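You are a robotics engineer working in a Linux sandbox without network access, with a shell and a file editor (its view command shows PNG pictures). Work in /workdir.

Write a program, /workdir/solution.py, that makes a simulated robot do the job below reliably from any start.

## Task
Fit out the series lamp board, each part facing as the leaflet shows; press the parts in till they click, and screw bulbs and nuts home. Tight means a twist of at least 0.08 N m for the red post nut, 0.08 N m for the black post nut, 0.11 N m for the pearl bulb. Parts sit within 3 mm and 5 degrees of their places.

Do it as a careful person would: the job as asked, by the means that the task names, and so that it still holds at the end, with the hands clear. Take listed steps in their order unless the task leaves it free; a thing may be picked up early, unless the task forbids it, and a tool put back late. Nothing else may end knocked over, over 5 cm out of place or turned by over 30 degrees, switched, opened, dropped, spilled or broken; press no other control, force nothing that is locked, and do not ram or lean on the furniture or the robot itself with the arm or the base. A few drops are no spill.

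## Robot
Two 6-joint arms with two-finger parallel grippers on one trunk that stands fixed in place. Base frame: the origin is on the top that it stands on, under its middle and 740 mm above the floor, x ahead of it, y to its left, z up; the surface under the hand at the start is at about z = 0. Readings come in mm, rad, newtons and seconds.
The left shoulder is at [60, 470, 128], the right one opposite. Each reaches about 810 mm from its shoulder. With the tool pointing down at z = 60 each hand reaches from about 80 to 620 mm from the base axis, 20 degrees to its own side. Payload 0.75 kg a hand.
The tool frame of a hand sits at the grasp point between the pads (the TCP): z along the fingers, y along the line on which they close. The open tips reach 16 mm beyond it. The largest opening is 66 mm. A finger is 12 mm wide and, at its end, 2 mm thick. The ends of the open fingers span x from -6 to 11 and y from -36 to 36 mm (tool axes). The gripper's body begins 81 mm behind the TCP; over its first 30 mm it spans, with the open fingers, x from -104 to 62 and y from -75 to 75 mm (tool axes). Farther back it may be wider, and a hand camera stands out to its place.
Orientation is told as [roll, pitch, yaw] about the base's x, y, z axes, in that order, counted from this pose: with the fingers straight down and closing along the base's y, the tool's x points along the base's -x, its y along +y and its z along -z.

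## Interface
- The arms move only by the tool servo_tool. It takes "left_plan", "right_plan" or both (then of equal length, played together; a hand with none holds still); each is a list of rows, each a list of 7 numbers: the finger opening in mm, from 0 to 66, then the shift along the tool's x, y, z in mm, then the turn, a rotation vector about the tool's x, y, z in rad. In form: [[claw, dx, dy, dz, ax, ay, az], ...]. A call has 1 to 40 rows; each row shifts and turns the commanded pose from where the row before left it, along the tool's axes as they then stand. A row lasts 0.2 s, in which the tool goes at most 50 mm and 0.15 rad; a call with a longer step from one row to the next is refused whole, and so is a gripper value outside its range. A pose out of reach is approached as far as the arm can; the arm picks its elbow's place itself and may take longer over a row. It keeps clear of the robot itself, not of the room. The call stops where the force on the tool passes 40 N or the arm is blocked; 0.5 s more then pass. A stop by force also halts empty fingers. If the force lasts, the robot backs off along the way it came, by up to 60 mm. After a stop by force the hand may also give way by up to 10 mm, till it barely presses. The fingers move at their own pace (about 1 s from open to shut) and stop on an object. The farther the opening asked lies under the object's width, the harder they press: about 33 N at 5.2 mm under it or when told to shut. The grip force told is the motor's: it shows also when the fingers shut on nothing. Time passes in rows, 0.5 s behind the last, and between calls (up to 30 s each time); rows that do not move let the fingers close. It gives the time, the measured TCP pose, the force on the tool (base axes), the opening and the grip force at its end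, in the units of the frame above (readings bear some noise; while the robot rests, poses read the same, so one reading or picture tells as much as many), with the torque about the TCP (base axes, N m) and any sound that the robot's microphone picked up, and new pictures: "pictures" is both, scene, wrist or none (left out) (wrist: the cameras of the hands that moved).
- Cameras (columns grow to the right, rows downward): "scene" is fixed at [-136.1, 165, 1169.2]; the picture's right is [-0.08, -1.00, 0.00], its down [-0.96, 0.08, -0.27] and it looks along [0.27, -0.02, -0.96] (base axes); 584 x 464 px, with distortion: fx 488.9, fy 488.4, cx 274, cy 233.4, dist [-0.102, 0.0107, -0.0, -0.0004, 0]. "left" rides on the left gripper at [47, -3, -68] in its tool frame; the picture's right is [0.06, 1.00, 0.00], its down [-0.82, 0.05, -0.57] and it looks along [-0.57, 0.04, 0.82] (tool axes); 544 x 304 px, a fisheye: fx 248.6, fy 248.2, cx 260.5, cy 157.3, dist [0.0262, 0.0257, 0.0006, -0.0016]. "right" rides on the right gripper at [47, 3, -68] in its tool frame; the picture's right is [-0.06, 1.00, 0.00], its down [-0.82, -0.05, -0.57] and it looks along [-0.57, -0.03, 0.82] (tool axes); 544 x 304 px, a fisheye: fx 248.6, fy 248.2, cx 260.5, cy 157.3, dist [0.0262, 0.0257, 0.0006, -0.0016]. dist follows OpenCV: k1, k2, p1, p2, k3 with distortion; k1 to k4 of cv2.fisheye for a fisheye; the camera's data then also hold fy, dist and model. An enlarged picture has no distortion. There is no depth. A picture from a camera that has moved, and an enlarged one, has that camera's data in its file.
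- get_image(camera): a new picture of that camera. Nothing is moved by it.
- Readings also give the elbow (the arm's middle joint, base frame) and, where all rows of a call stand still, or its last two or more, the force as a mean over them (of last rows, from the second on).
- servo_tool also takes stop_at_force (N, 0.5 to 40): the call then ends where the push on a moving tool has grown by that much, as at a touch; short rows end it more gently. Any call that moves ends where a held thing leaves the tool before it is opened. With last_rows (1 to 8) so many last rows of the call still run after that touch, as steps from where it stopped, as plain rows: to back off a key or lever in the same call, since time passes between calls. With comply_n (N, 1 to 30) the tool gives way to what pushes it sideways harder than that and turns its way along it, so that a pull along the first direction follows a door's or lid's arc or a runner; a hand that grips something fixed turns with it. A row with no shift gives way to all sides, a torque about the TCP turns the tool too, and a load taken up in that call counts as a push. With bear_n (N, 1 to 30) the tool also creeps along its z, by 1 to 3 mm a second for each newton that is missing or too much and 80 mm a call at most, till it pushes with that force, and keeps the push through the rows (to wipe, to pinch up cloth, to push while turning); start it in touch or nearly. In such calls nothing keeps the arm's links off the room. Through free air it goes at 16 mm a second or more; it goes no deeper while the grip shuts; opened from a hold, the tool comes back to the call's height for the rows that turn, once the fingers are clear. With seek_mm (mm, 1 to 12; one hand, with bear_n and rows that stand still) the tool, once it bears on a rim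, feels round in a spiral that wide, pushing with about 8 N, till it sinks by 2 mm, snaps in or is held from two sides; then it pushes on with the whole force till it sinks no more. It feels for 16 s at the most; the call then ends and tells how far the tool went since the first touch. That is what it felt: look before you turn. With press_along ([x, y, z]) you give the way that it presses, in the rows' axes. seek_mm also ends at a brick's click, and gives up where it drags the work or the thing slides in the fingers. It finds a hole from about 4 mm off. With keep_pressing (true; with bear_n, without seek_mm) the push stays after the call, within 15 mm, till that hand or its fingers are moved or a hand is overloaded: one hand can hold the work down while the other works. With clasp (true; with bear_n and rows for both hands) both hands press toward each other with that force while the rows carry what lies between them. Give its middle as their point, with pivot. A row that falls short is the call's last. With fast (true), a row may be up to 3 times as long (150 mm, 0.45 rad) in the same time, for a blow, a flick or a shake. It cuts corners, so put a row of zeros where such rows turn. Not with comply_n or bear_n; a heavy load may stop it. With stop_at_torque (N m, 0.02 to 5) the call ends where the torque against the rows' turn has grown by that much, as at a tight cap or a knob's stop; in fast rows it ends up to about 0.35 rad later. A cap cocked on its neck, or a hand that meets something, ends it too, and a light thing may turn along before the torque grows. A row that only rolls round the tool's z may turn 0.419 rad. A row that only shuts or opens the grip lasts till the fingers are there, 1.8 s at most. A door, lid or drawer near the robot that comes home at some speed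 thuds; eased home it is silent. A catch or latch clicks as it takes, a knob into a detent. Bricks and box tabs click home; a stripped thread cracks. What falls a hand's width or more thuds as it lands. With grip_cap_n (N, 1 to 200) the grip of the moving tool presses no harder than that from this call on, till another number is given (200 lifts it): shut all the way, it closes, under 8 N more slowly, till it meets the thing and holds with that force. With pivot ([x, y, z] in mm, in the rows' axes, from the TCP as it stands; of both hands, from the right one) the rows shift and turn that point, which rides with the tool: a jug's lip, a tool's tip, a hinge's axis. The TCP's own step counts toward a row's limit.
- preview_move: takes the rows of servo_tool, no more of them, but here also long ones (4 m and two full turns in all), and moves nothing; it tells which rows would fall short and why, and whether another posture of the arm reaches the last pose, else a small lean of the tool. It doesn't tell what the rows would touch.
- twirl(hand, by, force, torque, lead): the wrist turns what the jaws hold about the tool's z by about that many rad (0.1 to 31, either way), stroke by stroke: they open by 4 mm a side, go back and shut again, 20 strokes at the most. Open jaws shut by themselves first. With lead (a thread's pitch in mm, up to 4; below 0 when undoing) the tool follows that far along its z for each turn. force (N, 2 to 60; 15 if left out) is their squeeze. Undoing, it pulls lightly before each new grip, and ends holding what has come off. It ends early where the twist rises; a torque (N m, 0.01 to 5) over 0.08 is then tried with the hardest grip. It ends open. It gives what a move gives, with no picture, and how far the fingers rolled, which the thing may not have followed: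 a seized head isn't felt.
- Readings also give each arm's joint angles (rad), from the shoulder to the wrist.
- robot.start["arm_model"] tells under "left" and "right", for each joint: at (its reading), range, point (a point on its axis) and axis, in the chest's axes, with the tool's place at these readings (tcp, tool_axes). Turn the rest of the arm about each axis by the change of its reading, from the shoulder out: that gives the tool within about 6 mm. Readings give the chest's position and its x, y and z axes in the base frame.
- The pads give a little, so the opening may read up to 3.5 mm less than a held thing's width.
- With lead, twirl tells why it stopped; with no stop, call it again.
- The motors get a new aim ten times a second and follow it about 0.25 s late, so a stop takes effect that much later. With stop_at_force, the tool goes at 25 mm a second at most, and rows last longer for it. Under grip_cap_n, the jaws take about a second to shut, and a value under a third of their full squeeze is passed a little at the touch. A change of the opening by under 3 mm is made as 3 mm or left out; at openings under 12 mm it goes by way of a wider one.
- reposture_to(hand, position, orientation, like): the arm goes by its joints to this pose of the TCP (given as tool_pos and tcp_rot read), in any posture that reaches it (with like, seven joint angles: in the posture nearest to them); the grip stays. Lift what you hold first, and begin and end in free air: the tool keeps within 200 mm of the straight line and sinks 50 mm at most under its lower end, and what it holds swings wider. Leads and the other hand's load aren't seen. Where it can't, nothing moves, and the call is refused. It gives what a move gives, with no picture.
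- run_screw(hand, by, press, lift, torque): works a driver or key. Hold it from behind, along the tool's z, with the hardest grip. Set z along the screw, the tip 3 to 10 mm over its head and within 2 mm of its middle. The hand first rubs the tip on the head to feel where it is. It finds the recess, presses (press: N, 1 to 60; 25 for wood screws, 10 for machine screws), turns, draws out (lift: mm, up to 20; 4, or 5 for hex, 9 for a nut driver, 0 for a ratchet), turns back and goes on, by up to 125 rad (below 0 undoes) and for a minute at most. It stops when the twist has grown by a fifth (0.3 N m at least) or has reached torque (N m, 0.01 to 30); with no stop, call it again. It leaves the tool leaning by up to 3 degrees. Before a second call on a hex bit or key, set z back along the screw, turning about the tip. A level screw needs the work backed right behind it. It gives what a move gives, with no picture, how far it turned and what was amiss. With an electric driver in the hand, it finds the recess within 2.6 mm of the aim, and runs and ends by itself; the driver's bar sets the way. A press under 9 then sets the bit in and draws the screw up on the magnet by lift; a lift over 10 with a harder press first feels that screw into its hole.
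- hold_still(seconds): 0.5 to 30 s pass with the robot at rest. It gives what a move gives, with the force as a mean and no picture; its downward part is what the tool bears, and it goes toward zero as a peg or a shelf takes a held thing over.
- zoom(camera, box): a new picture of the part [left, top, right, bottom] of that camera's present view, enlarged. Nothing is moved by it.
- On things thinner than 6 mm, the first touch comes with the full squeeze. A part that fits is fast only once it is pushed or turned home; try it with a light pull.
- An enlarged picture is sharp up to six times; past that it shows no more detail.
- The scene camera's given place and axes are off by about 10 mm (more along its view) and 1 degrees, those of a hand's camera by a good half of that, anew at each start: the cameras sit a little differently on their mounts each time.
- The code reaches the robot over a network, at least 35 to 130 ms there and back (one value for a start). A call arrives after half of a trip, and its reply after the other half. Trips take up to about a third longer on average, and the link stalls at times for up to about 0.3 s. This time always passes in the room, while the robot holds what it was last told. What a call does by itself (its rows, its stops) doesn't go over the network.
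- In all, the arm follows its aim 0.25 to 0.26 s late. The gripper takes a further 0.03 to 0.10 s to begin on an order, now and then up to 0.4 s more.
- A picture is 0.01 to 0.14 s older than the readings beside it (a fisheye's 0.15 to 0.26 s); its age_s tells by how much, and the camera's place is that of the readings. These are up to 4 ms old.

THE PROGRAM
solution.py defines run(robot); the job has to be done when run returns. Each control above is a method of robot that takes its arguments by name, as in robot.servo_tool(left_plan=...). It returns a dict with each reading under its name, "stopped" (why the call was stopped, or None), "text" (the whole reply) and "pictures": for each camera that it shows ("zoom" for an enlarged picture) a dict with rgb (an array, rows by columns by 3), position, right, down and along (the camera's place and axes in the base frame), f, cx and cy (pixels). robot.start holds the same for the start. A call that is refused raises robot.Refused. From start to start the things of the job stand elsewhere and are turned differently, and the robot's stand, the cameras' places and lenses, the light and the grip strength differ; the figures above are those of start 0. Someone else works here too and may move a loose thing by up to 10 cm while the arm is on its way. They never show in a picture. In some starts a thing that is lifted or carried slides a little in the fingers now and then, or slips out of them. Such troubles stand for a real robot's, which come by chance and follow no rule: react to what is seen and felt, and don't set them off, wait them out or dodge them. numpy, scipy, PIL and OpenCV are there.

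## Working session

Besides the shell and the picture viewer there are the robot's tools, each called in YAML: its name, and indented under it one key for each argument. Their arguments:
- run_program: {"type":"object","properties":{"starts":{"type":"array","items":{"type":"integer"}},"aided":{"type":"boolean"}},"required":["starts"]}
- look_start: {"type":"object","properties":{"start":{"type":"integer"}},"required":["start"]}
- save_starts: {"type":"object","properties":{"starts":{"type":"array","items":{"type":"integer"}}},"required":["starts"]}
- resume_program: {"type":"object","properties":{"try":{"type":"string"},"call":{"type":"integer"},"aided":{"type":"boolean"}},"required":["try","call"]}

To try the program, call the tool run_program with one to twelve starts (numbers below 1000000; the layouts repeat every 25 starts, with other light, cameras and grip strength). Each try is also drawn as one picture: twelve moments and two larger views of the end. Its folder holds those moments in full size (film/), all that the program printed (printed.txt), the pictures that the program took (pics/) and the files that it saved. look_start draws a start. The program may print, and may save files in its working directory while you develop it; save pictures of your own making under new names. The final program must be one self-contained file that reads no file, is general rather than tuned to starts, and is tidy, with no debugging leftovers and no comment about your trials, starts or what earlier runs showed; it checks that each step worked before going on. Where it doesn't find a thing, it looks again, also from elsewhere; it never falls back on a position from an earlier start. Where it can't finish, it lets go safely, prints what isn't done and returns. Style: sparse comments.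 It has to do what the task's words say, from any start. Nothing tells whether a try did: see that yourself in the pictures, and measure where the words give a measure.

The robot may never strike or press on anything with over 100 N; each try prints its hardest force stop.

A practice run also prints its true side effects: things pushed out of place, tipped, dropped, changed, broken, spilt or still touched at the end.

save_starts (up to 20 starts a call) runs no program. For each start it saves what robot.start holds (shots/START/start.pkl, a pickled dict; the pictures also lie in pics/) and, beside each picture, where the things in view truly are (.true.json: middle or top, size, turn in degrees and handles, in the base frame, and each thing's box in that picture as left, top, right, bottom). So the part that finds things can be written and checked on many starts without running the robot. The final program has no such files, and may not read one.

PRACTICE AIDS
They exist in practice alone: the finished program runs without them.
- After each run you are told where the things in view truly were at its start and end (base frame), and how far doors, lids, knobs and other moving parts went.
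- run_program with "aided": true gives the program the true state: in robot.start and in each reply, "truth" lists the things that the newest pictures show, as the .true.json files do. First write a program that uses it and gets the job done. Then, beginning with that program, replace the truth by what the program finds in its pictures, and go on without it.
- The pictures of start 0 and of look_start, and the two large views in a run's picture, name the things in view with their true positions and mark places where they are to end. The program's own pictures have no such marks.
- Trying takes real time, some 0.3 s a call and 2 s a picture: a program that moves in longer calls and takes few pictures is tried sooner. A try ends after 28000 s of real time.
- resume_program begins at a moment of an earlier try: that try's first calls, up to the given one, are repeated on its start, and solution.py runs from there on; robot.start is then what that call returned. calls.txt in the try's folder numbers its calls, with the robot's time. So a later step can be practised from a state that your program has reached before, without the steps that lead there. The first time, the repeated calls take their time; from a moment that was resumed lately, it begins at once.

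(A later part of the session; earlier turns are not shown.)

```bash
cd /workdir && cat src/a_head.py src/b_shapes.py src/c_view.py
```

```text
"""Fits out the series lamp board, guided by edge models of its parts in the camera pictures."""
from functools import lru_cache

import cv2
import numpy as np
from scipy import ndimage
from scipy.spatial.transform import Rotation

# Lengths are in mm, angles in rad, poses are 4 x 4 matrices.

UP = np.array([0.0, 0.0, 1.0])
DOWN_AXES = np.diag([-1.0, 1.0, -1.0])


def pose(p=(0, 0, 0), rot=None):
    T = np.eye(4)
    T[:3, 3] = p
    if rot is not None:
        T[:3, :3] = rot
    return T


def turn(w):
    return cv2.Rodrigues(np.asarray(w, float))[0]


def rotvec(rot):
    return Rotation.from_matrix(rot[:3, :3]).as_rotvec()


def flat(x, y, yaw=0.0, z=0.0):
    return pose((x, y, z), turn((0, 0, yaw)))


def shift(x=0.0, y=0.0, z=0.0):
    return pose((x, y, z))


def twist(v):
    return pose(v[:3], turn(v[3:6]))


def untwist(T):
    return np.r_[T[:3, 3], rotvec(T)]


def inv(T):
    return pose(-T[:3, :3].T @ T[:3, 3], T[:3, :3].T)


def apply(T, points):
    return np.asarray(points, float) @ T[:3, :3].T + T[:3, 3]


def unit(v):
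    return v / np.maximum(np.linalg.norm(v, axis=-1, keepdims=True), 1e-12)


def norm(v):
    return float(np.linalg.norm(v))


def wrap(a, period=2 * np.pi):
    return (a + period / 2) % period - period / 2


def yaw_of(T):
    return float(np.arctan2(T[1, 0], T[0, 0]))


def tilt_of(T):
    return float(np.arccos(np.clip(abs(T[2, 2]), 0, 1)))


# ---------------------------------------------------------------- shapes

COLOURS = {
    "table": (118, 118, 110), "wood": (128, 84, 56), "pit": (75, 48, 32), "white": (222, 218, 210),
    "cream": (225, 215, 180), "red": (205, 50, 35), "black": (42, 42, 42), "teal": (45, 108, 112),
    "brass": (170, 130, 35), "steel": (150, 150, 150), "bore": (15, 15, 15), "well": (130, 112, 70),
    "beech": (165, 130, 70), "finger": (35, 34, 33),
}
MATERIAL = {name: i for i, name in enumerate(COLOURS)}
PALETTE = np.array(list(COLOURS.values()), float)


def rect(w, l, z, x=0.0, y=0.0):
    return np.array([[x + a * w / 2, y + b * l / 2, z] for a, b in ((1, 1), (-1, 1), (-1, -1), (1, -1))], float)


def ring(d, z, x=0.0, y=0.0, n=28):
    a = np.arange(n) * 2 * np.pi / n
    r = d / 2 * (1 + np.pi ** 2 / (3 * n * n))
    return np.c_[x + r * np.cos(a), y + r * np.sin(a), np.full(n, float(z))]


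class Solid:
    """A convex body lofted through rings of corners, lowest first; `lines` names the rings that show as edges."""

    def __init__(self, rings, material, lines=None, uprights=True):
        V = self.rings = np.array(rings, float)
        self.material, self.uprights = material, uprights
        self.lines = range(len(V)) if lines is None else lines
        nxt = np.roll(V, -1, 1)
        sides = unit(np.cross(nxt[1:] - V[:-1], V[1:] - nxt[:-1]))
        caps = unit(np.cross(V[[0, -1]], nxt[[0, -1]]).sum(1)) * [[-1], [1]]
        self.normals = np.r_[sides.reshape(-1, 3), caps]
        self.offsets = (self.normals * np.r_[V[:-1].reshape(-1, 3), V[[0, -1], 0]]).sum(1)
        self.centre = V.reshape(-1, 3).mean(0)
        self.radius = np.linalg.norm(V - self.centre, axis=2).max() + 0.01
        n = V.shape[1]
        faces = np.r_[np.tile(caps[0], (1, n, 1)), sides, np.tile(caps[1], (1, n, 1))]
        edges = [np.c_[V[k], nxt[k], faces[k], faces[k + 1]] for k in self.lines]
        if uprights:
            edges += [np.c_[V[k], V[k + 1], np.roll(sides[k], 1, 0), sides[k]] for k in range(len(V) - 1)]
        self.edges = np.concatenate(edges) if edges else np.zeros((0, 12))

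    def moved(self, T):
        return Solid(apply(T, self.rings), self.material, self.lines, self.uprights)


def box(w, l, z0, z1, material, x=0.0, y=0.0, **kw):
    return Solid([rect(w, l, z0, x, y), rect(w, l, z1, x, y)], material, **kw)


def drum(d, z0, z1, material, x=0.0, y=0.0, n=28, **kw):
    return Solid([ring(d, z0, x, y, n), ring(d, z1, x, y, n)], material, **kw)


def decal(corners, material):
    return Solid([corners - 0.05 * UP, corners + 0.03 * UP], material, lines=[1], uprights=False)


class Shape:
    """Convex solids with points strung along their edges."""

    def __init__(self, solids, spacing=1.0):
        self.solids = solids
        self.edges = np.concatenate([s.edges for s in solids])
        length = np.linalg.norm(self.edges[:, 3:6] - self.edges[:, :3], axis=1)
        count = np.where(length > 0.3, np.maximum(np.round(length / spacing), 1), 0).astype(int)
        self.edge = np.repeat(np.arange(len(count)), count)
        self.part = np.concatenate([(np.arange(c) + 0.5) / c for c in count if c])[:, None]
        e = self.edges[self.edge]
        self.points = e[:, :3] + self.part * (e[:, 3:6] - e[:, :3])
        self.tangents = unit(e[:, 3:6] - e[:, :3])
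        self.faces = e[:, 6:9], e[:, 9:12]
        self.smooth = (e[:, 6:9] * e[:, 9:12]).sum(1) > 0.93

    def cast(self, origin, rays):
        """Depth, material and normal where each ray first meets the shape."""
        depth = np.full(len(rays), np.inf)
        material = np.full(len(rays), -1)
        normal = np.zeros((len(rays), 3))
        for s in self.solids:
            c = s.centre - origin
            near = np.flatnonzero(c @ c - np.maximum(rays @ c, 0) ** 2 < s.radius ** 2)
            if not len(near):
                continue
            slope = rays[near] @ s.normals.T
            t = (s.offsets - s.normals @ origin) / np.where(np.abs(slope) < 1e-9, 1e-9, slope)
            enter = np.where(slope <= -1e-9, t, -np.inf)
            face = enter.argmax(1)
            t0 = enter[np.arange(len(near)), face]
            hit = (t0 < np.where(slope > -1e-9, t, np.inf).min(1)) & (t0 > 0) & (t0 < depth[near])
            k = near[hit]
            depth[k], material[k], normal[k] = t0[hit], MATERIAL[s.material], s.normals[face[hit]]
        return depth, material, normal


# ---------------------------------------------------------------- pictures and edge fitting

NUDGE = np.array([0.05] * 3 + [0.001] * 3)


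class View:
    """A picture with its lens; points are given in the camera's own axes."""

    def __init__(self, pic):
        self.rgb = np.ascontiguousarray(pic["rgb"])
        self.image = cv2.GaussianBlur(self.rgb.astype(np.float32), (0, 0), 0.7)
        self.size = np.array(self.rgb.shape[1::-1])
        self.f = np.array([pic["f"], pic.get("fy", pic["f"])], float)
        self.c = np.array([pic["cx"], pic["cy"]], float)
        self.dist = np.array(pic.get("dist", np.zeros(5)), float)
        self.fisheye = pic.get("model") == "fisheye"
        u, _, vt = np.linalg.svd(np.array([pic["right"], pic["down"], pic["along"]], float).T)
        self.told = pose(pic["position"], u @ vt)
        self.layers = {}

    def project(self, P):
        k = self.dist
        if self.fisheye:
            r = np.maximum(np.hypot(P[..., 0], P[..., 1]), 1e-9)
            a = np.arctan2(r, P[..., 2])
            b = a * a
            return P[..., :2] * (a * (1 + b * (k[0] + b * (k[1] + b * (k[2] + b * k[3])))) / r)[..., None] * self.f + self.c
        xy = P[..., :2] / np.maximum(P[..., 2:], 1e-3)
        if k.any():
            x, y = xy[..., 0], xy[..., 1]
            b = np.minimum(x * x + y * y, 1.5)
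            g = 1 + b * (k[0] + b * (k[1] + b * k[4]))
            xy = np.stack([x * g + 2 * k[2] * x * y + k[3] * (b + 2 * x * x),
                           y * g + k[2] * (b + 2 * y * y) + 2 * k[3] * x * y], -1)
        return xy * self.f + self.c

    def rays(self, uv):
        K = np.array([[self.f[0], 0, self.c[0]], [0, self.f[1], self.c[1]], [0, 0, 1]])
        uv = np.asarray(uv, float).reshape(-1, 1, 2)
        if self.fisheye:
            xy = cv2.fisheye.undistortPoints(uv, K, self.dist[:4])
        else:
            xy = cv2.undistortPoints(uv, K, self.dist)
        return unit(np.c_[xy[:, 0], np.ones(len(uv))])

    def inside(self, uv, margin=3):
        return ((uv > margin) & (uv < self.size - 1 - margin)).all(-1)

    def sample(self, uv):
        uv = uv.astype(np.float32)
        return cv2.remap(self.image, uv[..., 0], uv[..., 1], cv2.INTER_LINEAR, borderMode=cv2.BORDER_REPLICATE)

    def slopes(self, grain):
        """The change of colour along columns and rows, in a picture `grain` times as coarse."""
        if grain not in self.layers:
            small = cv2.resize(self.image, None, fx=1 / grain, fy=1 / grain, interpolation=cv2.INTER_AREA)
            small = cv2.GaussianBlur(small, (0, 0), 0.8)
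            gain = np.sqrt(140 / (small.mean(2, keepdims=True) + 20))
            layer = np.concatenate(np.gradient(small, axis=(1, 0)), 2) * gain
            layer[[0, -1]] = layer[:, [0, -1]] = 0
            self.layers[grain] = layer
        return self.layers[grain]


class Outline:
    """The edge points of a shape that a view should show, with the change of colour across each."""

    def __init__(self, view, shape, T, others=(), ground="table", limit=900):
        eye = inv(T)[:3, 3]
        sight = shape.points - eye
        a, b = ((sight * n).sum(1) < 0 for n in shape.faces)
        P = apply(T, shape.points)
        k = np.flatnonzero(np.where(shape.smooth, a != b, a | b) & (P[:, 2] > 10) & view.inside(view.project(P)))
        if len(k) > 2 * limit:
            k = k[np.linspace(0, len(k) - 1, 2 * limit).astype(int)]
        span = np.linalg.norm(sight[k], axis=1)
        across = np.cross(sight[k] / span[:, None], shape.tangents[k])
        step = unit(across) * np.maximum(0.2, 1.2 * span / view.f[0])[:, None]
        rays = unit(np.r_[sight[k] + step, sight[k] - step])
        depth, material, normal = shape.cast(eye, rays)
        own = np.isfinite(depth)
        hidden = np.zeros(len(rays), bool)
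        for other, To in others:
            rel = inv(To) @ T
            d, m, _ = other.cast(apply(rel, eye), rays @ rel[:3, :3].T)
            front = d < depth
            hidden |= d < np.tile(span, 2) - 1.0
            depth[front], material[front], own[front] = d[front], m[front], False
        material[material < 0] = MATERIAL[ground]
        depth = np.minimum(depth, 1e5).reshape(2, -1)
        material, normal = material.reshape(2, -1), normal.reshape(2, -1, 3)
        slack = 1.0 + 4 * np.linalg.norm(step, axis=1)
        seen = (depth.max(0) > span - slack) & (depth.min(0) > span - 3 * slack) & own.reshape(2, -1).any(0)
        seen &= ~hidden.reshape(2, -1).any(0) & (np.linalg.norm(across, axis=1) > 0.3)
        crease = (normal[0] * normal[1]).sum(1) < 0.85
        seen &= (material[0] != material[1]) | crease | (np.abs(depth[0] - depth[1]) > 2 * slack)
        self.index = k[seen]
        self.points, self.step = shape.points[self.index], step[seen]
        self.tangents = shape.tangents[self.index]
        change = (PALETTE[material[0]] - PALETTE[material[1]])[seen]
        self.contrast = np.linalg.norm(change, axis=1)
        self.change = np.where(self.contrast[:, None] > 45, unit(change), 3 ** -0.5)
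        self.trust = np.where(self.contrast > 45, 1.0, 0.35)

    def __len__(self):
        return len(self.index)

    def place(self, view, T):
        self.uv = view.project(apply(T, self.points))
        along = unit(view.project(apply(T, self.points + 0.1 * self.tangents)) - self.uv)
        normal = along[:, ::-1] * [1, -1]
        side = ((view.project(apply(T, self.points + self.step)) - self.uv) * normal).sum(1)
        self.normal = normal * np.where(side < 0, -1, 1)[:, None]
        return along

    def search(self, view, T, reach):
        """Looks across each edge point for the few likeliest edges within `reach` pixels."""
        along = self.place(view, T)
        s = np.arange(-int(reach) - 2, int(reach) + 3, dtype=float)
        line = self.uv[:, None] + s[:, None] * self.normal[:, None]
        profile = sum(view.sample(line + t * along[:, None]) for t in (-1.5, 0, 1.5)) / 3
        level = (profile[:, 2:] + profile[:, :-2]).mean(2, keepdims=True) / 2
        grad = (profile[:, 2:] - profile[:, :-2]) / 2 * np.sqrt(140 / (level + 20))
        size = np.linalg.norm(grad, axis=2)
        agree = (grad * self.change[:, None]).sum(2)
        power = np.where(self.contrast[:, None] > 45, np.maximum(agree, 0.1 * size), size)
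        power *= view.inside(line[:, 1:-1], 1)
        lo, mid, hi = power[:, :-2], power[:, 1:-1], power[:, 2:]
        peaks = np.where((mid > lo) & (mid >= hi), mid, 0)
        best = np.argsort(-peaks, 1)[:, :4]
        lo, mid, hi, peaks = (np.take_along_axis(v, best, 1) for v in (lo, mid, hi, peaks))
        self.offset = s[2:-2][best] + np.clip(0.5 * (lo - hi) / np.minimum(lo - 2 * mid + hi, -1e-6), -0.5, 0.5)
        knee = 4 + self.contrast[:, None] / 16
        self.strength = peaks ** 2 / (peaks ** 2 + knee ** 2)

    def misfit(self, moved, blur):
        """Soft match of the points, shifted by `moved` pixels: the offsets still to go and their weights."""
        r = self.offset - moved[:, None]
        w = self.strength * np.exp(-0.5 * (r / blur) ** 2)
        total = w.sum(1)
        return (w * r).sum(1) / np.maximum(total, 1e-9), self.trust * total / (total + 0.25)

    def moved(self, view, T):
        return ((view.project(apply(T, self.points)) - self.uv) * self.normal).sum(1)

    def support(self, view, T, blur=1.2):
        r = self.offset - self.moved(view, T)[:, None]
        return (self.strength * np.exp(-0.5 * (r / blur) ** 2)).max(1)


class Fit:
    def __init__(self, T, score=0.0, count=0, info=None):
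        self.T, self.score, self.count = T, score, count
        self.info = np.zeros((6, 6)) if info is None else info


def fit_pose(view, shape, T, spread, reach, prior=None, others=(), ground="table", about=(0, 0, 0)):
    """Draws a shape's pose in the camera's axes onto the edges of the picture.

    `spread` tells how far it may lie from `prior` along and about the shape's own axes, through the point `about`.
    """
    C = pose(about)
    Ci = inv(C)
    prior = T if prior is None else prior
    stiff = np.diag(1 / np.square(spread))
    reach, last = max(reach, 3.0), False
    while True:
        line = Outline(view, shape, T, others, ground)
        if len(line) < 12:
            return Fit(T)
        line.search(view, T, reach)
        J = np.stack([line.moved(view, T @ C @ twist(d) @ Ci) for d in np.diag(NUDGE)], 1) / NUDGE
        away = untwist(Ci @ inv(prior) @ T @ C)
        x = np.zeros(6)
        for blur in np.geomspace(reach / 2, max(reach / 6, 0.8), 8):
            r, w = line.misfit(J @ x, blur)
            # Neighbouring points share their errors, so they count as fewer.
            w = w / (max(blur, 1.0) ** 2 * max(1.0, len(line) / 150))
            info = (J.T * w) @ J
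            x = x + np.linalg.solve(info + stiff, J.T @ (w * r) - stiff @ (away + x))
        T = T @ C @ twist(x) @ Ci
        if last:
            score = (line.support(view, T) * line.trust).sum() / line.trust.sum()
            return Fit(T, float(score), len(line), info)
        last = reach <= 3.0
        reach = max(3.0, reach * 0.5)


def likely_shifts(view, line, T, reach, count=3):
    """The shifts of an outline over the picture, up to `reach` pixels, at which it lies best on edges."""
    grain = max(1, int(round(reach / 12)))
    slopes = view.slopes(grain)
    line.place(view, T)
    k = np.unique(np.linspace(0, len(line) - 1, 160).astype(int))
    steps = np.arange(-int(reach / grain) - 1, int(reach / grain) + 2)
    u, v = np.round((line.uv[k] + 0.5) / grain - 0.5).astype(int).T
    u = np.clip(u[:, None, None] + steps[None, None, :], 0, slopes.shape[1] - 1)
    v = np.clip(v[:, None, None] + steps[None, :, None], 0, slopes.shape[0] - 1)
    weights = (line.normal[k, :, None] * line.change[k, None, :]).reshape(-1, 6).astype(np.float32)
    power = np.einsum("kvuc,kc->kvu", slopes[v, u], weights)
    power = np.where(line.contrast[k, None, None] > 45, np.maximum(power, 0), power) ** 2
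    total = np.tensordot(line.trust[k], power / (power + (4 + line.contrast[k, None, None] / 16) ** 2), 1)
    total /= line.trust[k].sum()
    v, u = np.nonzero((total == ndimage.maximum_filter(total, 3)) & (total >= 0.6 * total.max()))
    best = np.argsort(-total[v, u])[:count]
    return [(total[v[i], u[i]], steps[[u[i], v[i]]] * float(grain)) for i in best], grain


def shifted(view, line, T, pixels, spread, about):
    """The least unlikely change of the pose T that moves its outline by so many pixels."""
    C = pose(about)
    points = line.points[::max(1, len(line) // 40)]
    uv = view.project(apply(T, points))
    J = np.stack([(view.project(apply(T @ C @ twist(d) @ inv(C), points)) - uv).ravel() for d in np.diag(NUDGE)], 1)
    J = J / NUDGE * spread
    loose = len(points) * (1 + 0.05 * norm(pixels)) ** 2
    x = np.linalg.solve(J.T @ J + loose * np.eye(6), J.T @ np.tile(pixels, len(points)))
    return T @ C @ twist(x * spread) @ inv(C)


def find_pose(view, shape, T, spread, reach, others=(), ground="table", about=(0, 0, 0), count=3):
    """Like fit_pose, from a guess that may be `reach` pixels off."""
    line = Outline(view, shape, T, others, ground, 200)
    if len(line) < 12:
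        return Fit(T)
    shifts, grain = likely_shifts(view, line, T, reach, count)
    best = Fit(T)
    for _, pixels in shifts:
        start = shifted(view, line, T, pixels, spread, about)
        fit = fit_pose(view, shape, start, spread, max(4.0 * grain, 0.3 * reach), T, others, ground, about)
        if fit.score > best.score:
            best = fit
        if best.score > 0.68:
            break
    return best
```

```bash
cd /workdir && cat src/d_models.py src/e_kin.py src/f_calib.py src/g_arm.py src/h_room.py
```

```text
# ---------------------------------------------------------------- the board, its parts and the fingers

TOP = 48.0


def board_solids():
    S = [box(360, 200, 0, TOP, "wood", lines=[1], uprights=False), decal(rect(110.2, 40.2, TOP, 110, -62), "cream")]
    S += [decal(rect(19.6, 34.6, TOP, x, -62), "pit") for x in (-135, -107, -79, -51)]
    S += [decal(rect(41.6, 34.6, TOP, -12, -62), "pit"), decal(ring(42.5, TOP, 68, 63), "pit"),
          decal(rect(38.6, 38.6, TOP, 138, 63), "pit")]
    for x in (-140, -70, 0):
        S += [drum(52, TOP, 55.6, "cream", x, 63), drum(38, 55.6, 76, "cream", x, 63, lines=[1]),
              decal(ring(26.6, 76, x, 63), "well")]
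    for x in (-135, -60):
        S += [box(53.7, 25.7, TOP, 59.7, "white", x, 4), decal(rect(34.6, 12.6, 59.7, x, 4), "pit")]
    S += [drum(5, TOP, 58, "steel", 20, 4, 12, lines=[], uprights=False)]
    S += [decal(ring(2.4, TOP, 20 + 19 * np.sin(a), 4 + 19 * np.cos(a), 10), "white") for a in 0.698 * np.arange(4)]
    for x, colour in ((85, "red"), (140, "black")):
        stud = [ring(d, z, x, 4, 12) for d, z in ((6, 53), (6, 63), (4, 65))]
        S += [drum(21, TOP, 53, colour, x, 4), Solid(stud, "brass", lines=[0, 2])]
    return S


def module_solids(extra=0.0):
    body = [rect(22 + extra, 39.9, 12.5), rect(22 + extra, 39.9, 21.9), rect(19.5 + extra, 37.7, 24)]
    return [box(19 + extra, 34, 0, 11, "black", lines=[], uprights=False), box(26 + extra, 46, 11, 12.5, "white"),
            Solid(body, "white")]


def switch_solids():
    def sloped(corners):
        return corners + np.outer(26.05 + 0.113 * corners[:, 1], UP)

    return module_solids() + [Solid([rect(16, 31.4, 23), sloped(rect(16, 31.4, 0))], "white", lines=[1]),
                              Solid([sloped(rect(8, 3.7, z, 0, 11.65)) for z in (-0.1, 0.25)], "red", [1], False)]


def socket_solids():
    holes = ((7.1, 0, 10.5), (5.4, 9.5, -9), (5.4, -9.5, -9))
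    return module_solids(22) + [decal(ring(d, 24, x, y, 16), "bore") for d, x, y in holes]


def cover_solids():
    ends = [-92.0] + [x + s * 11.3 for x in (-67, -39, -11, 17) for s in (-1, 1)] + [33.7, 78.3, 92.0]
    S = [box(184, 8.7, 1.5, 9, "teal", 0, s * 24.65) for s in (1, -1)]
    S += [box(b - a, 40.6, 1.5, 9, "teal", (a + b) / 2) for a, b in zip(ends[::2], ends[1::2])]
    return S + [box(184, 4, 0, 1.5, "teal", 0, s * 27, lines=[0]) for s in (1, -1)]


def voltmeter_solids():
    return [drum(42, 0, 12, "black", lines=[], uprights=False),
            Solid([ring(50.4, 12), ring(50.4, 23.9), ring(48.3, 25.2)], "black"),
            decal(ring(43.8, 25.2, n=40), "cream"), box(26, 7.8, 25.2, 25.9, "black", 0, -11.8)]


def ammeter_solids():
    return [box(38, 38, 0, 12, "black", lines=[], uprights=False), box(47.8, 47.8, 11.8, 25.3, "black"),
            decal(rect(42.8, 42.8, 26), "cream"), decal(rect(25.5, 7.8, 26.15, 0, -11.4), "black")]


def knob_solids():
    return [Solid([ring(26, 0), ring(26, 10), ring(23, 18)], "black"), decal(rect(2.3, 9.5, 18, 0, 6.7), "white")]


def fuse_solids():
    return [box(34, 12, 0, 10, "brass", lines=[], uprights=False), box(45.6, 17.6, 10, 14.8, "white"),
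            box(35.4, 13.5, 14.8, 28.8, "white")]


def rack_solids():
    return [box(210, 44, 0, 12, "beech")] + [decal(ring(27, 12, x), "pit") for x in (-65, 0, 65)]


def bulb_solids():
    globe = [ring(45 * np.cos(a), 52.5 + 22.5 * np.sin(a)) for a in np.radians(np.linspace(-42, 86, 11))]
    return [Solid([ring(23, 0), ring(26, 3), ring(26, 20)], "steel", lines=[0, 1]),
            Solid([ring(26, 20), ring(31.5, 38)], "white", lines=[0]), Solid(globe, "white", lines=range(1, 11))]


def nut_solids(colour):
    return [drum(16.6, 0, 17, colour), decal(ring(6.3, 17, n=16), "bore")]


def finger_solids(opening):
    sections = ((35.8, 17.3, -30, -0.7, 13.25), (10, 1.55, 16, 3, 0.68))
    return [Solid([rect(w, l, z, x, s * (opening / 2 + y)) for w, l, z, x, y in sections], "finger", lines=[1])
            for s in (1, -1)]


class Kind:
    """A sort of thing, the ways to hold it, and its places on the board.

    It looks the same after a turn by `period` (0: any turn). Its bottom meets the board at the height `entry` and
    is home at `seat`. A grip is (turn, width, height of the contact, length of finger beyond the contact).
    """

    def __init__(self, name, solids, hue, period=2 * np.pi, grips=(), places=(), entry=TOP, seat=TOP, thread=None):
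        self.name, self.hue, self.period, self.grips, self.places = name, hue, period, grips, places
        self.entry, self.seat, self.thread = entry, seat, thread
        corners = np.concatenate([s.rings.reshape(-1, 3) for s in solids])
        self.size = np.r_[2 * np.abs(corners[:, :2]).max(0), corners[:, 2].max()]
        self.middle = UP * self.size[2] / 2
        self.round = len(solids[0].rings[0]) > 4
        self.shape = Shape(solids, float(np.clip(self.size.max() / 55, 0.4, 1.5)))
        self.corners = np.r_[rect(*self.size[:2], 0), rect(*self.size)]

    def yaws(self, step):
        return np.arange(0, max(self.period - 1e-6, 1e-6), step)


def square_grips(across_y, across_x, height):
    return [(k * np.pi / 2, across_x if k % 2 else across_y, height, 4.0) for k in range(4)]


def round_grips(width, height, depth, count=16):
    return [(k * 2 * np.pi / count, width, height, depth) for k in range(count)]


SWITCH = Kind("switch module", switch_solids(), "light", grips=square_grips(40, 22, 18.5),
              places=[(-135, -62), (-107, -62), (-79, -62)], seat=37)
PILOT = Kind("pilot lamp module", module_solids() + [box(16.8, 32.8, 24, 25.3, "red")], "light", np.pi,
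             square_grips(40, 22, 18.5), [(-51, -62)], seat=37)
SOCKET = Kind("three-pin module", socket_solids(), "light", grips=square_grips(40, 44, 18.5), places=[(-12, -62)],
              seat=37)
COVER = Kind("cover plate", cover_solids(), "teal", grips=[(0, 58, 5.5, 3), (np.pi, 58, 5.5, 3)],
             places=[(-68, -62)], entry=61)
VOLTMETER = Kind("voltmeter", voltmeter_solids(), "light", grips=round_grips(50.4, 19, 4.5), places=[(68, 63)], seat=36)
AMMETER = Kind("ammeter", ammeter_solids(), "light", grips=square_grips(48, 48, 19), places=[(138, 63)], seat=36)
KNOB = Kind("knob", knob_solids(), "dark", grips=round_grips(26, 7.5, 4), places=[(20, 4)], entry=58, seat=48)
FUSE = Kind("fuse carrier", fuse_solids(), "light", np.pi, square_grips(13.5, 35.4, 21.5), [(-135, 4), (-60, 4)],
            entry=60, seat=50)
RED_NUT = Kind("red nut", nut_solids("red"), "red", 0, round_grips(16.6, 10, 5), [(85, 4)], 65, 53, (1.0, 0.13))
BLACK_NUT = Kind("black nut", nut_solids("black"), "dark", 0, round_grips(16.6, 10, 5), [(140, 4)], 65, 53, (1.0, 0.13))
BULB = Kind("bulb", bulb_solids(), "light", 0, round_grips(45, 52.5, 10) + round_grips(45, 52.5, 26),
            [(-70, 63), (-140, 63), (0, 63)], 76, 58, (3.6, 0.17))
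RACK = Kind("rack", rack_solids(), "yellow", np.pi)

STEPS = [[SWITCH, PILOT, SOCKET], [COVER], [VOLTMETER, AMMETER], [KNOB, FUSE], [RED_NUT, BLACK_NUT], [BULB]]
KINDS = [kind for step in STEPS for kind in step] + [RACK]
LEAFLET = Shape([box(1, 420, 0, 297, "white").moved(twist([0, 0, 0, 0, np.pi / 6, 0]))], 8.0)


# ---------------------------------------------------------------- arm geometry

UPPER_ARM, FOREARM, HAND = np.array([60.0, 0.0, 300.0]), 300.0, 200.0
JOINT_RANGE = np.array([[-3.054, 3.054], [-1.815, 1.221], [0.035, 3.106], [-3.054, 3.054], [-1.832, 2.199], [-3.054, 3.054]])


class Chain:
    """The nominal kinematics of one arm."""

    def __init__(self, side):
        self.sign = 1.0 if side == "right" else -1.0
        self.shoulder = np.array([60.0, -470.0 * self.sign, 128.0])

    def frames(self, q):
        s = self.sign
        T, out = pose(self.shoulder), []
        links = ((0, 0, 0), (0, 0, 0), UPPER_ARM, (0, 0, FOREARM), (0, 0, 0), (0, 0, 0))
        for link, axis, a in zip(links, ((0, 0, s), (0, 1, 0), (0, 1, 0), (0, 0, s), (0, 1, 0), (0, 0, s)), q):
            T = T @ pose(link, turn(np.array(axis) * a))
            out.append(T)
        return out + [T @ shift(z=HAND)]

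    def forward(self, q):
        return self.frames(q)[-1]

    def inverse(self, T):
        """Joint angles with the elbow up; for a pose out of reach the arm is stretched toward it."""
        w = T[:3, 3] - HAND * T[:3, 2] - self.shoulder
        a, b = norm(UPPER_ARM), FOREARM
        d = np.clip(norm(w), 30, a + b - 1e-3)
        heading, lean = np.arctan2(w[1], w[0]), np.arctan2(np.hypot(w[0], w[1]), w[2])
        q2 = lean - np.arccos((a * a + d * d - b * b) / (2 * a * d)) - np.arctan2(UPPER_ARM[0], UPPER_ARM[2])
        fore = lean + np.arccos((b * b + d * d - a * a) / (2 * b * d))
        M = (turn((0, 0, heading)) @ turn((0, fore, 0))).T @ T[:3, :3]
        s = self.sign
        return np.array([s * heading, q2, fore - q2, s * np.arctan2(M[1, 2], M[0, 2]),
                         np.arccos(np.clip(M[2, 2], -1, 1)), s * np.arctan2(M[2, 1], -M[2, 0])])


def gravity_torques(frames):
    """Rough torques of the arm's weight about its second to fifth joints (N m)."""
    masses = ((1, (30, 0, 150), 1.0), (2, (0, 0, 150), 0.8), (4, (0, 0, 80), 0.8))
    torques = []
    for j, axis in ((1, 1), (2, 1), (3, 2), (4, 1)):
        lever = sum(m * (apply(frames[k], c) - frames[j][:3, 3]) for k, c, m in masses if k >= min(j, 4))
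        torques.append(0.00981 * (lever[0] * frames[j][1, axis] - lever[1] * frames[j][0, axis]))
    return np.array(torques)


class Calibration:
    """Where a hand and its camera truly are for a reading, learnt from sightings of the board and the fingers."""

    # Spreads of the joint offsets, the camera's mount, the arm's base and the sag of four joints.
    PRIOR = np.r_[0.01, 0.03, 0.03, [0.04] * 3, [5] * 3, [0.008] * 3, 30, 30, 2, 0.004, 0.004, 0.04, [0.002] * 4]

    def __init__(self, chain, mount):
        self.chain, self.told_mount = chain, mount
        self.x = np.zeros(len(self.PRIOR))
        self.sightings = []

    def mount(self, x=None):
        x = self.x if x is None else x
        return pose(self.told_mount[:3, 3] + x[6:9], turn(x[9:12]) @ self.told_mount[:3, :3])

    def tool(self, q, x=None):
        x = self.x if x is None else x
        bent = q + x[:6]
        bent[1:5] += x[18:] * gravity_torques(self.chain.frames(q))
        return self.base(x) @ self.chain.forward(bent)

    def base(self, x=None):
        x = self.x if x is None else x
        return pose(self.chain.shoulder) @ twist(x[12:18]) @ pose(-self.chain.shoulder)

    def joints(self, T):
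        """The joint angles to be read when the tool truly stands at T."""
        bent = self.chain.inverse(inv(self.base()) @ T)
        q = bent - self.x[:6]
        q[1:5] -= self.x[18:] * gravity_torques(self.chain.frames(q))
        return q

    def add(self, q, frame, fit, about, floor):
        """Notes a fitted thing that stands at `frame` in the room, or in the tool's axes if q is None."""
        C = pose(about)
        seen, known = fit.T @ C, inv(frame @ C)
        cov = np.linalg.inv(fit.info + np.diag([1e-4] * 3 + [1.0] * 3)) + np.diag(np.square(floor))
        white = np.linalg.cholesky(np.linalg.inv(cov)).T

        def error(x):
            camera = self.mount(x) if q is None else self.tool(q, x) @ self.mount(x)
            return white @ untwist(known @ camera @ seen)

        self.sightings.append([error, None])
        self.solve(len(self.sightings) < 8)

    def solve(self, afresh):
        for _ in range(3 if afresh else 1):
            H, b = np.eye(len(self.x)), -self.x / self.PRIOR
            for s in self.sightings:
                e = s[0](self.x)
                if afresh or s[1] is None:
                    s[1] = np.stack([s[0](self.x + 0.01 * d) - e for d in np.diag(self.PRIOR)], 1) * 100
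                w = 1.0 if afresh else min(1.0, 4 / max(norm(e), 1e-6))
                H, b = H + w * s[1].T @ s[1], b - w * s[1].T @ e
            self.x = self.x + self.PRIOR * np.linalg.solve(H, b)


# ---------------------------------------------------------------- moving an arm

TIP = np.array([0.0, 0.0, 16.0])
FULL_STRETCH = 602.0


class Halted(Exception):
    """A move was cut short."""


def upright(p, yaw):
    """The tool pointing down at p; at yaw 0 its camera is on the robot's side."""
    return pose(p, turn((0, 0, yaw)) @ DOWN_AXES)


def between(A, B, t):
    return pose(A[:3, 3] + t * (B[:3, 3] - A[:3, 3]), A[:3, :3] @ turn(t * rotvec(inv(A) @ B)))


class Eye:
    """A camera whose place in the room is `self.camera`."""

    def __init__(self, robot, name):
        self.robot, self.name = robot, name
        self.lens = View(robot.start["pictures"][name])

    def look(self, points=None, widest=150):
        """A new picture, enlarged round the given points of the room."""
        if points is None:
            reply = self.robot.get_image(camera=self.name)
        else:
            uv = self.lens.project(apply(inv(self.camera), points))
            lo, hi = np.maximum(uv.min(0), 0), np.minimum(uv.max(0), self.lens.size)
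            half = float(np.clip((hi - lo).max() / 2, 45, widest))
            middle = np.clip((lo + hi) / 2, half, self.lens.size - half)
            reply = self.robot.zoom(camera=self.name, box=[int(v) for v in np.r_[middle - half, middle + half]])
        return View(next(iter(reply["pictures"].values())))

    def in_the_way(self):
        return []


class Arm(Eye):
    """Poses given to an arm are true ones. Its commands lead each joint by what friction and weight take."""

    def __init__(self, robot, side):
        super().__init__(robot, side)
        self.chain = Chain(side)
        self.take(robot.start)
        self.calibration = Calibration(self.chain, inv(self.read) @ self.lens.told)
        self.claw = 66.0
        self.relax()

    def take(self, reply):
        self.reply = reply
        rot = Rotation.from_euler("xyz", reply[self.name + "_tcp_rot"]).as_matrix() @ DOWN_AXES
        self.read = pose(reply[self.name + "_tool_pos"], rot)
        self.q = self.chain.inverse(self.read)
        self.opening = reply[self.name + "_opening"]

    def relax(self):
        """Commands the very pose that is read, so that the arm stops pushing."""
        position, orientation, like = (self.reply[self.name + key] for key in ("_tool_pos", "_tcp_rot", "_joint angles"))
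        self.aim = self.read
        try:
            self.take(self.robot.reposture_to(hand=self.name, position=position, orientation=orientation, like=like))
        except self.robot.Refused as refusal:
            dbg("      relax refused", refusal)
        self.heading, self.bias, self.moved = np.zeros(6), np.zeros(6), np.zeros(6, bool)

    @property
    def tool(self):
        return self.calibration.tool(self.q)

    @property
    def camera(self):
        return self.tool @ self.calibration.mount()

    @property
    def shoulder(self):
        return apply(self.calibration.base(), self.chain.shoulder)

    def stretch(self, T):
        """The wrist's distance from the shoulder."""
        return norm(apply(T, -HAND * UP) - self.shoulder)

    def within_reach(self, T, limit=FULL_STRETCH):
        """T, leaning about the fingertips as far as the arm's length asks for."""
        tip = apply(T, TIP)
        axis = unit(np.cross(tip - self.shoulder, UP))
        for _ in range(6):
            excess = self.stretch(T) - limit
            if excess < 0.2:
                break
            T = pose(tip) @ pose(rot=turn(axis * min(excess / 190, 0.2))) @ pose(-tip) @ T
        return T

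    def joints(self, T):
        return self.calibration.joints(self.within_reach(T))

    def friction(self, q):
        """How far each joint trails a command that moves on, and how far its load bends it."""
        load = gravity_torques(self.chain.frames(q))
        band = np.array([0.003, 0.006 + 0.0015 * abs(load[0]), 0.007, 0.003, 0.003, 0.003])
        return band, np.r_[0, 0.0025 * load[0], 0.0015 * load[1], 0, 0, 0]

    def rows(self, start, poses, longest=(48.0, 0.145)):
        rows = []
        for goal in poses:
            step = untwist(inv(start) @ goal)
            n = int(max(norm(step[:3]) / longest[0], norm(step[3:]) / longest[1])) + 1
            way = [between(start, goal, i / n) for i in range(n + 1)]
            rows += [[self.claw] + untwist(inv(a) @ b).tolist() for a, b in zip(way, way[1:])]
            start = goal
        return rows

    def still(self, count):
        return [[self.claw, 0, 0, 0, 0, 0, 0]] * count

    def call(self, rows, **options):
        self.take(self.robot.servo_tool(**{self.name + "_plan": rows}, **options))
        return self.reply

    def follow(self, way, rest=1, takeup=1.0):
        """Goes through the joint angles in `way`, taking up each joint's slack where it turns round."""
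        start = at = self.q
        band, sag = self.friction(start)
        lead = self.chain.inverse(self.aim) - start + sag
        heading = np.where(self.moved, self.heading, np.clip((lead - self.bias) / band, -1, 1))
        bias, commands = lead - heading * band, []
        for q in way:
            pull = np.clip((q - at) / 0.002, -1, 1)
            heading = heading + takeup * np.abs(pull) * (np.sign(pull) - heading)
            bias = bias * np.exp(-np.abs(q - at).max() / 0.3)
            band, sag = self.friction(q)
            commands.append(self.chain.forward(q + heading * band - sag + bias))
            at = q
        rows = self.rows(self.aim, commands) + self.still(rest)
        self.aim = commands[-1]
        for i in range(0, len(rows), 40):
            reply = self.call(rows[i:i + 40])
            if reply["stopped"] or "out of reach" in reply["text"]:
                dbg("      HALT", said(reply))
                self.relax()
                if reply["stopped"]:
                    raise Halted(reply["stopped"])
                return
        self.heading, self.bias, self.moved = heading, bias, np.abs(self.q - start) > 0.008
        track(self, start, way, heading, rest, len(rows))

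    def line(self, T, step=30.0, start=None):
        start = self.tool if start is None else start
        d = untwist(inv(start) @ T)
        n = int(max(norm(d[:3]) / step, norm(d[3:]) / 0.12)) + 1
        return [self.joints(between(start, T, (i + 1) / n)) for i in range(n)]

    def move(self, T, step=30.0, rest=1):
        self.follow(self.line(T, step), rest)

    def settle(self, T, tolerance=0.6, height=1.0, tries=4, point=TIP):
        """Nudges the tool till its `point` is where it would be with the tool at T; gives the miss."""
        T = self.within_reach(T)
        for k in range(tries + 1):
            tool = self.tool
            miss = apply(T, point) - apply(tool, point)
            askew = norm(rotvec(inv(T) @ tool)) > 0.012
            if k == tries or (norm(miss[:2]) < tolerance and abs(miss[2]) < height and not askew):
                dbg("      settled", k, miss)
                return miss
            self.follow([self.joints(T if askew else shift(*miss) @ tool)], takeup=0.6)

    def can_go(self, *poses):
        """Asks the robot whether the arm gets through these poses without meeting itself."""
        q, way = self.chain.inverse(self.aim), []
        for T in poses:
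            goal = self.joints(T)
            n = int(np.abs(goal - q).max() / 0.6) + 1
            way += [self.chain.forward(q + (goal - q) * (i + 1) / n) for i in range(n)]
            q = goal
        try:
            reply = self.robot.preview_move(**{self.name + "_plan": self.rows(self.aim, way, (1000.0, 3.0))})
        except self.robot.Refused:
            return True
        dbg("      preview", reply["text"][:150])
        return "meet" not in reply["text"]

    def grip(self, opening):
        self.claw = float(np.clip(opening, 0, 66))
        self.call(self.still(1))

    def bear(self, force, direction, rows=8, **options):
        """Presses along a direction of the room; tells whether something clicked."""
        along = (self.tool[:3, :3].T @ direction).tolist()
        reply = self.call(self.still(rows), bear_n=force, press_along=along, **options)
        dbg("      bear", force, reply[self.name + "_force"], said(reply))
        return any(sound in str(reply.get("heard")) for sound in ("snap", "click"))

    def look(self, points=None, widest=150):
        view = super().look(points, widest)
        self.q = self.chain.inverse(view.told @ inv(self.calibration.told_mount))
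        return view

    def in_the_way(self):
        return [(Shape(finger_solids(self.opening), 0.7), inv(self.calibration.mount()))]


# ---------------------------------------------------------------- keeping clear

class Block:
    """An obstacle: a box of half sizes `half`, grown sideways by `radius`."""

    def __init__(self, T, half, radius=0.0):
        self.T, self.half, self.radius = T, np.array(half, float), radius
        self.extent = np.abs(T[:3, :3]) @ (self.half + [radius, radius, 0])

    def distance(self, points):
        d = np.abs((points - self.T[:3, 3]) @ self.T[:3, :3]) - self.half
        side = np.hypot(*np.maximum(d[:, :2], 0).T) + np.minimum(d[:, :2].max(1), 0) - self.radius
        return np.hypot(np.maximum(side, 0), np.maximum(d[:, 2], 0)) + np.minimum(np.maximum(side, d[:, 2]), 0)


def block_round(corners, T, round_):
    lo, hi = corners.min(0), corners.max(0)
    half = (hi - lo) / 2
    return Block(T @ pose(lo + half), half * UP, half[0]) if round_ else Block(T @ pose(lo + half), half)


def blocks_of(solids, T):
    return [block_round(s.rings.reshape(-1, 3), T, len(s.rings[0]) > 4) for s in solids if np.ptp(s.rings[..., 2]) > 1]


def post(p, radius, height):
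    return Block(shift(p[0], p[1], height / 2), UP * height / 2, radius)


def gap(points, blocks, enough=30.0):
    """The least distance between the points and the blocks, as far as it matters."""
    lo, hi = points.min(0), points.max(0)
    for block in blocks:
        centre = block.T[:3, 3]
        if (np.maximum(lo - centre, centre - hi) - block.extent).max() < enough:
            enough = min(enough, float(block.distance(points).min()))
    return enough


@lru_cache
def hand_points(opening):
    """Points on the hand's surface, in the tool's axes."""
    points = []
    for back in (0, 5, 10, 16, 23, 31, 40, 50, 62, 78, 97):
        for x in np.linspace(-1, 1, 3 + back // 30) * (6 + 0.28 * back) + 2.5:
            for y in (0.1 * back, 2 + 0.445 * back):
                points += [(x, s * (opening / 2 + y), 16 - back) for s in (1, -1)]
    rim = [(62, 0), (62, 25), (30, 45), (25, 75), (0, 75), (-25, 75), (-35, 35), (-70, 25), (-104, 20), (-104, 0)]
    points += [(x, s * y, z) for x, y in rim for s in (1, -1) for z in (-81, -111, -150)]
    points += [(47, 0, -55), (65, 0, -62), (0, 0, -81), (-50, 0, -81)]
    return np.r_[np.array(points, float), ring(100, -190, n=8), ring(100, -240, n=8)]


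class Thing:
    """A loose thing as it was last seen."""

    def __init__(self, kind, T, quality=1.0):
        self.kind, self.T, self.quality = kind, T, quality

    @property
    def middle(self):
        return apply(self.T, self.kind.middle)

    def block(self):
        return block_round(self.kind.corners, self.T, self.kind.round)
```

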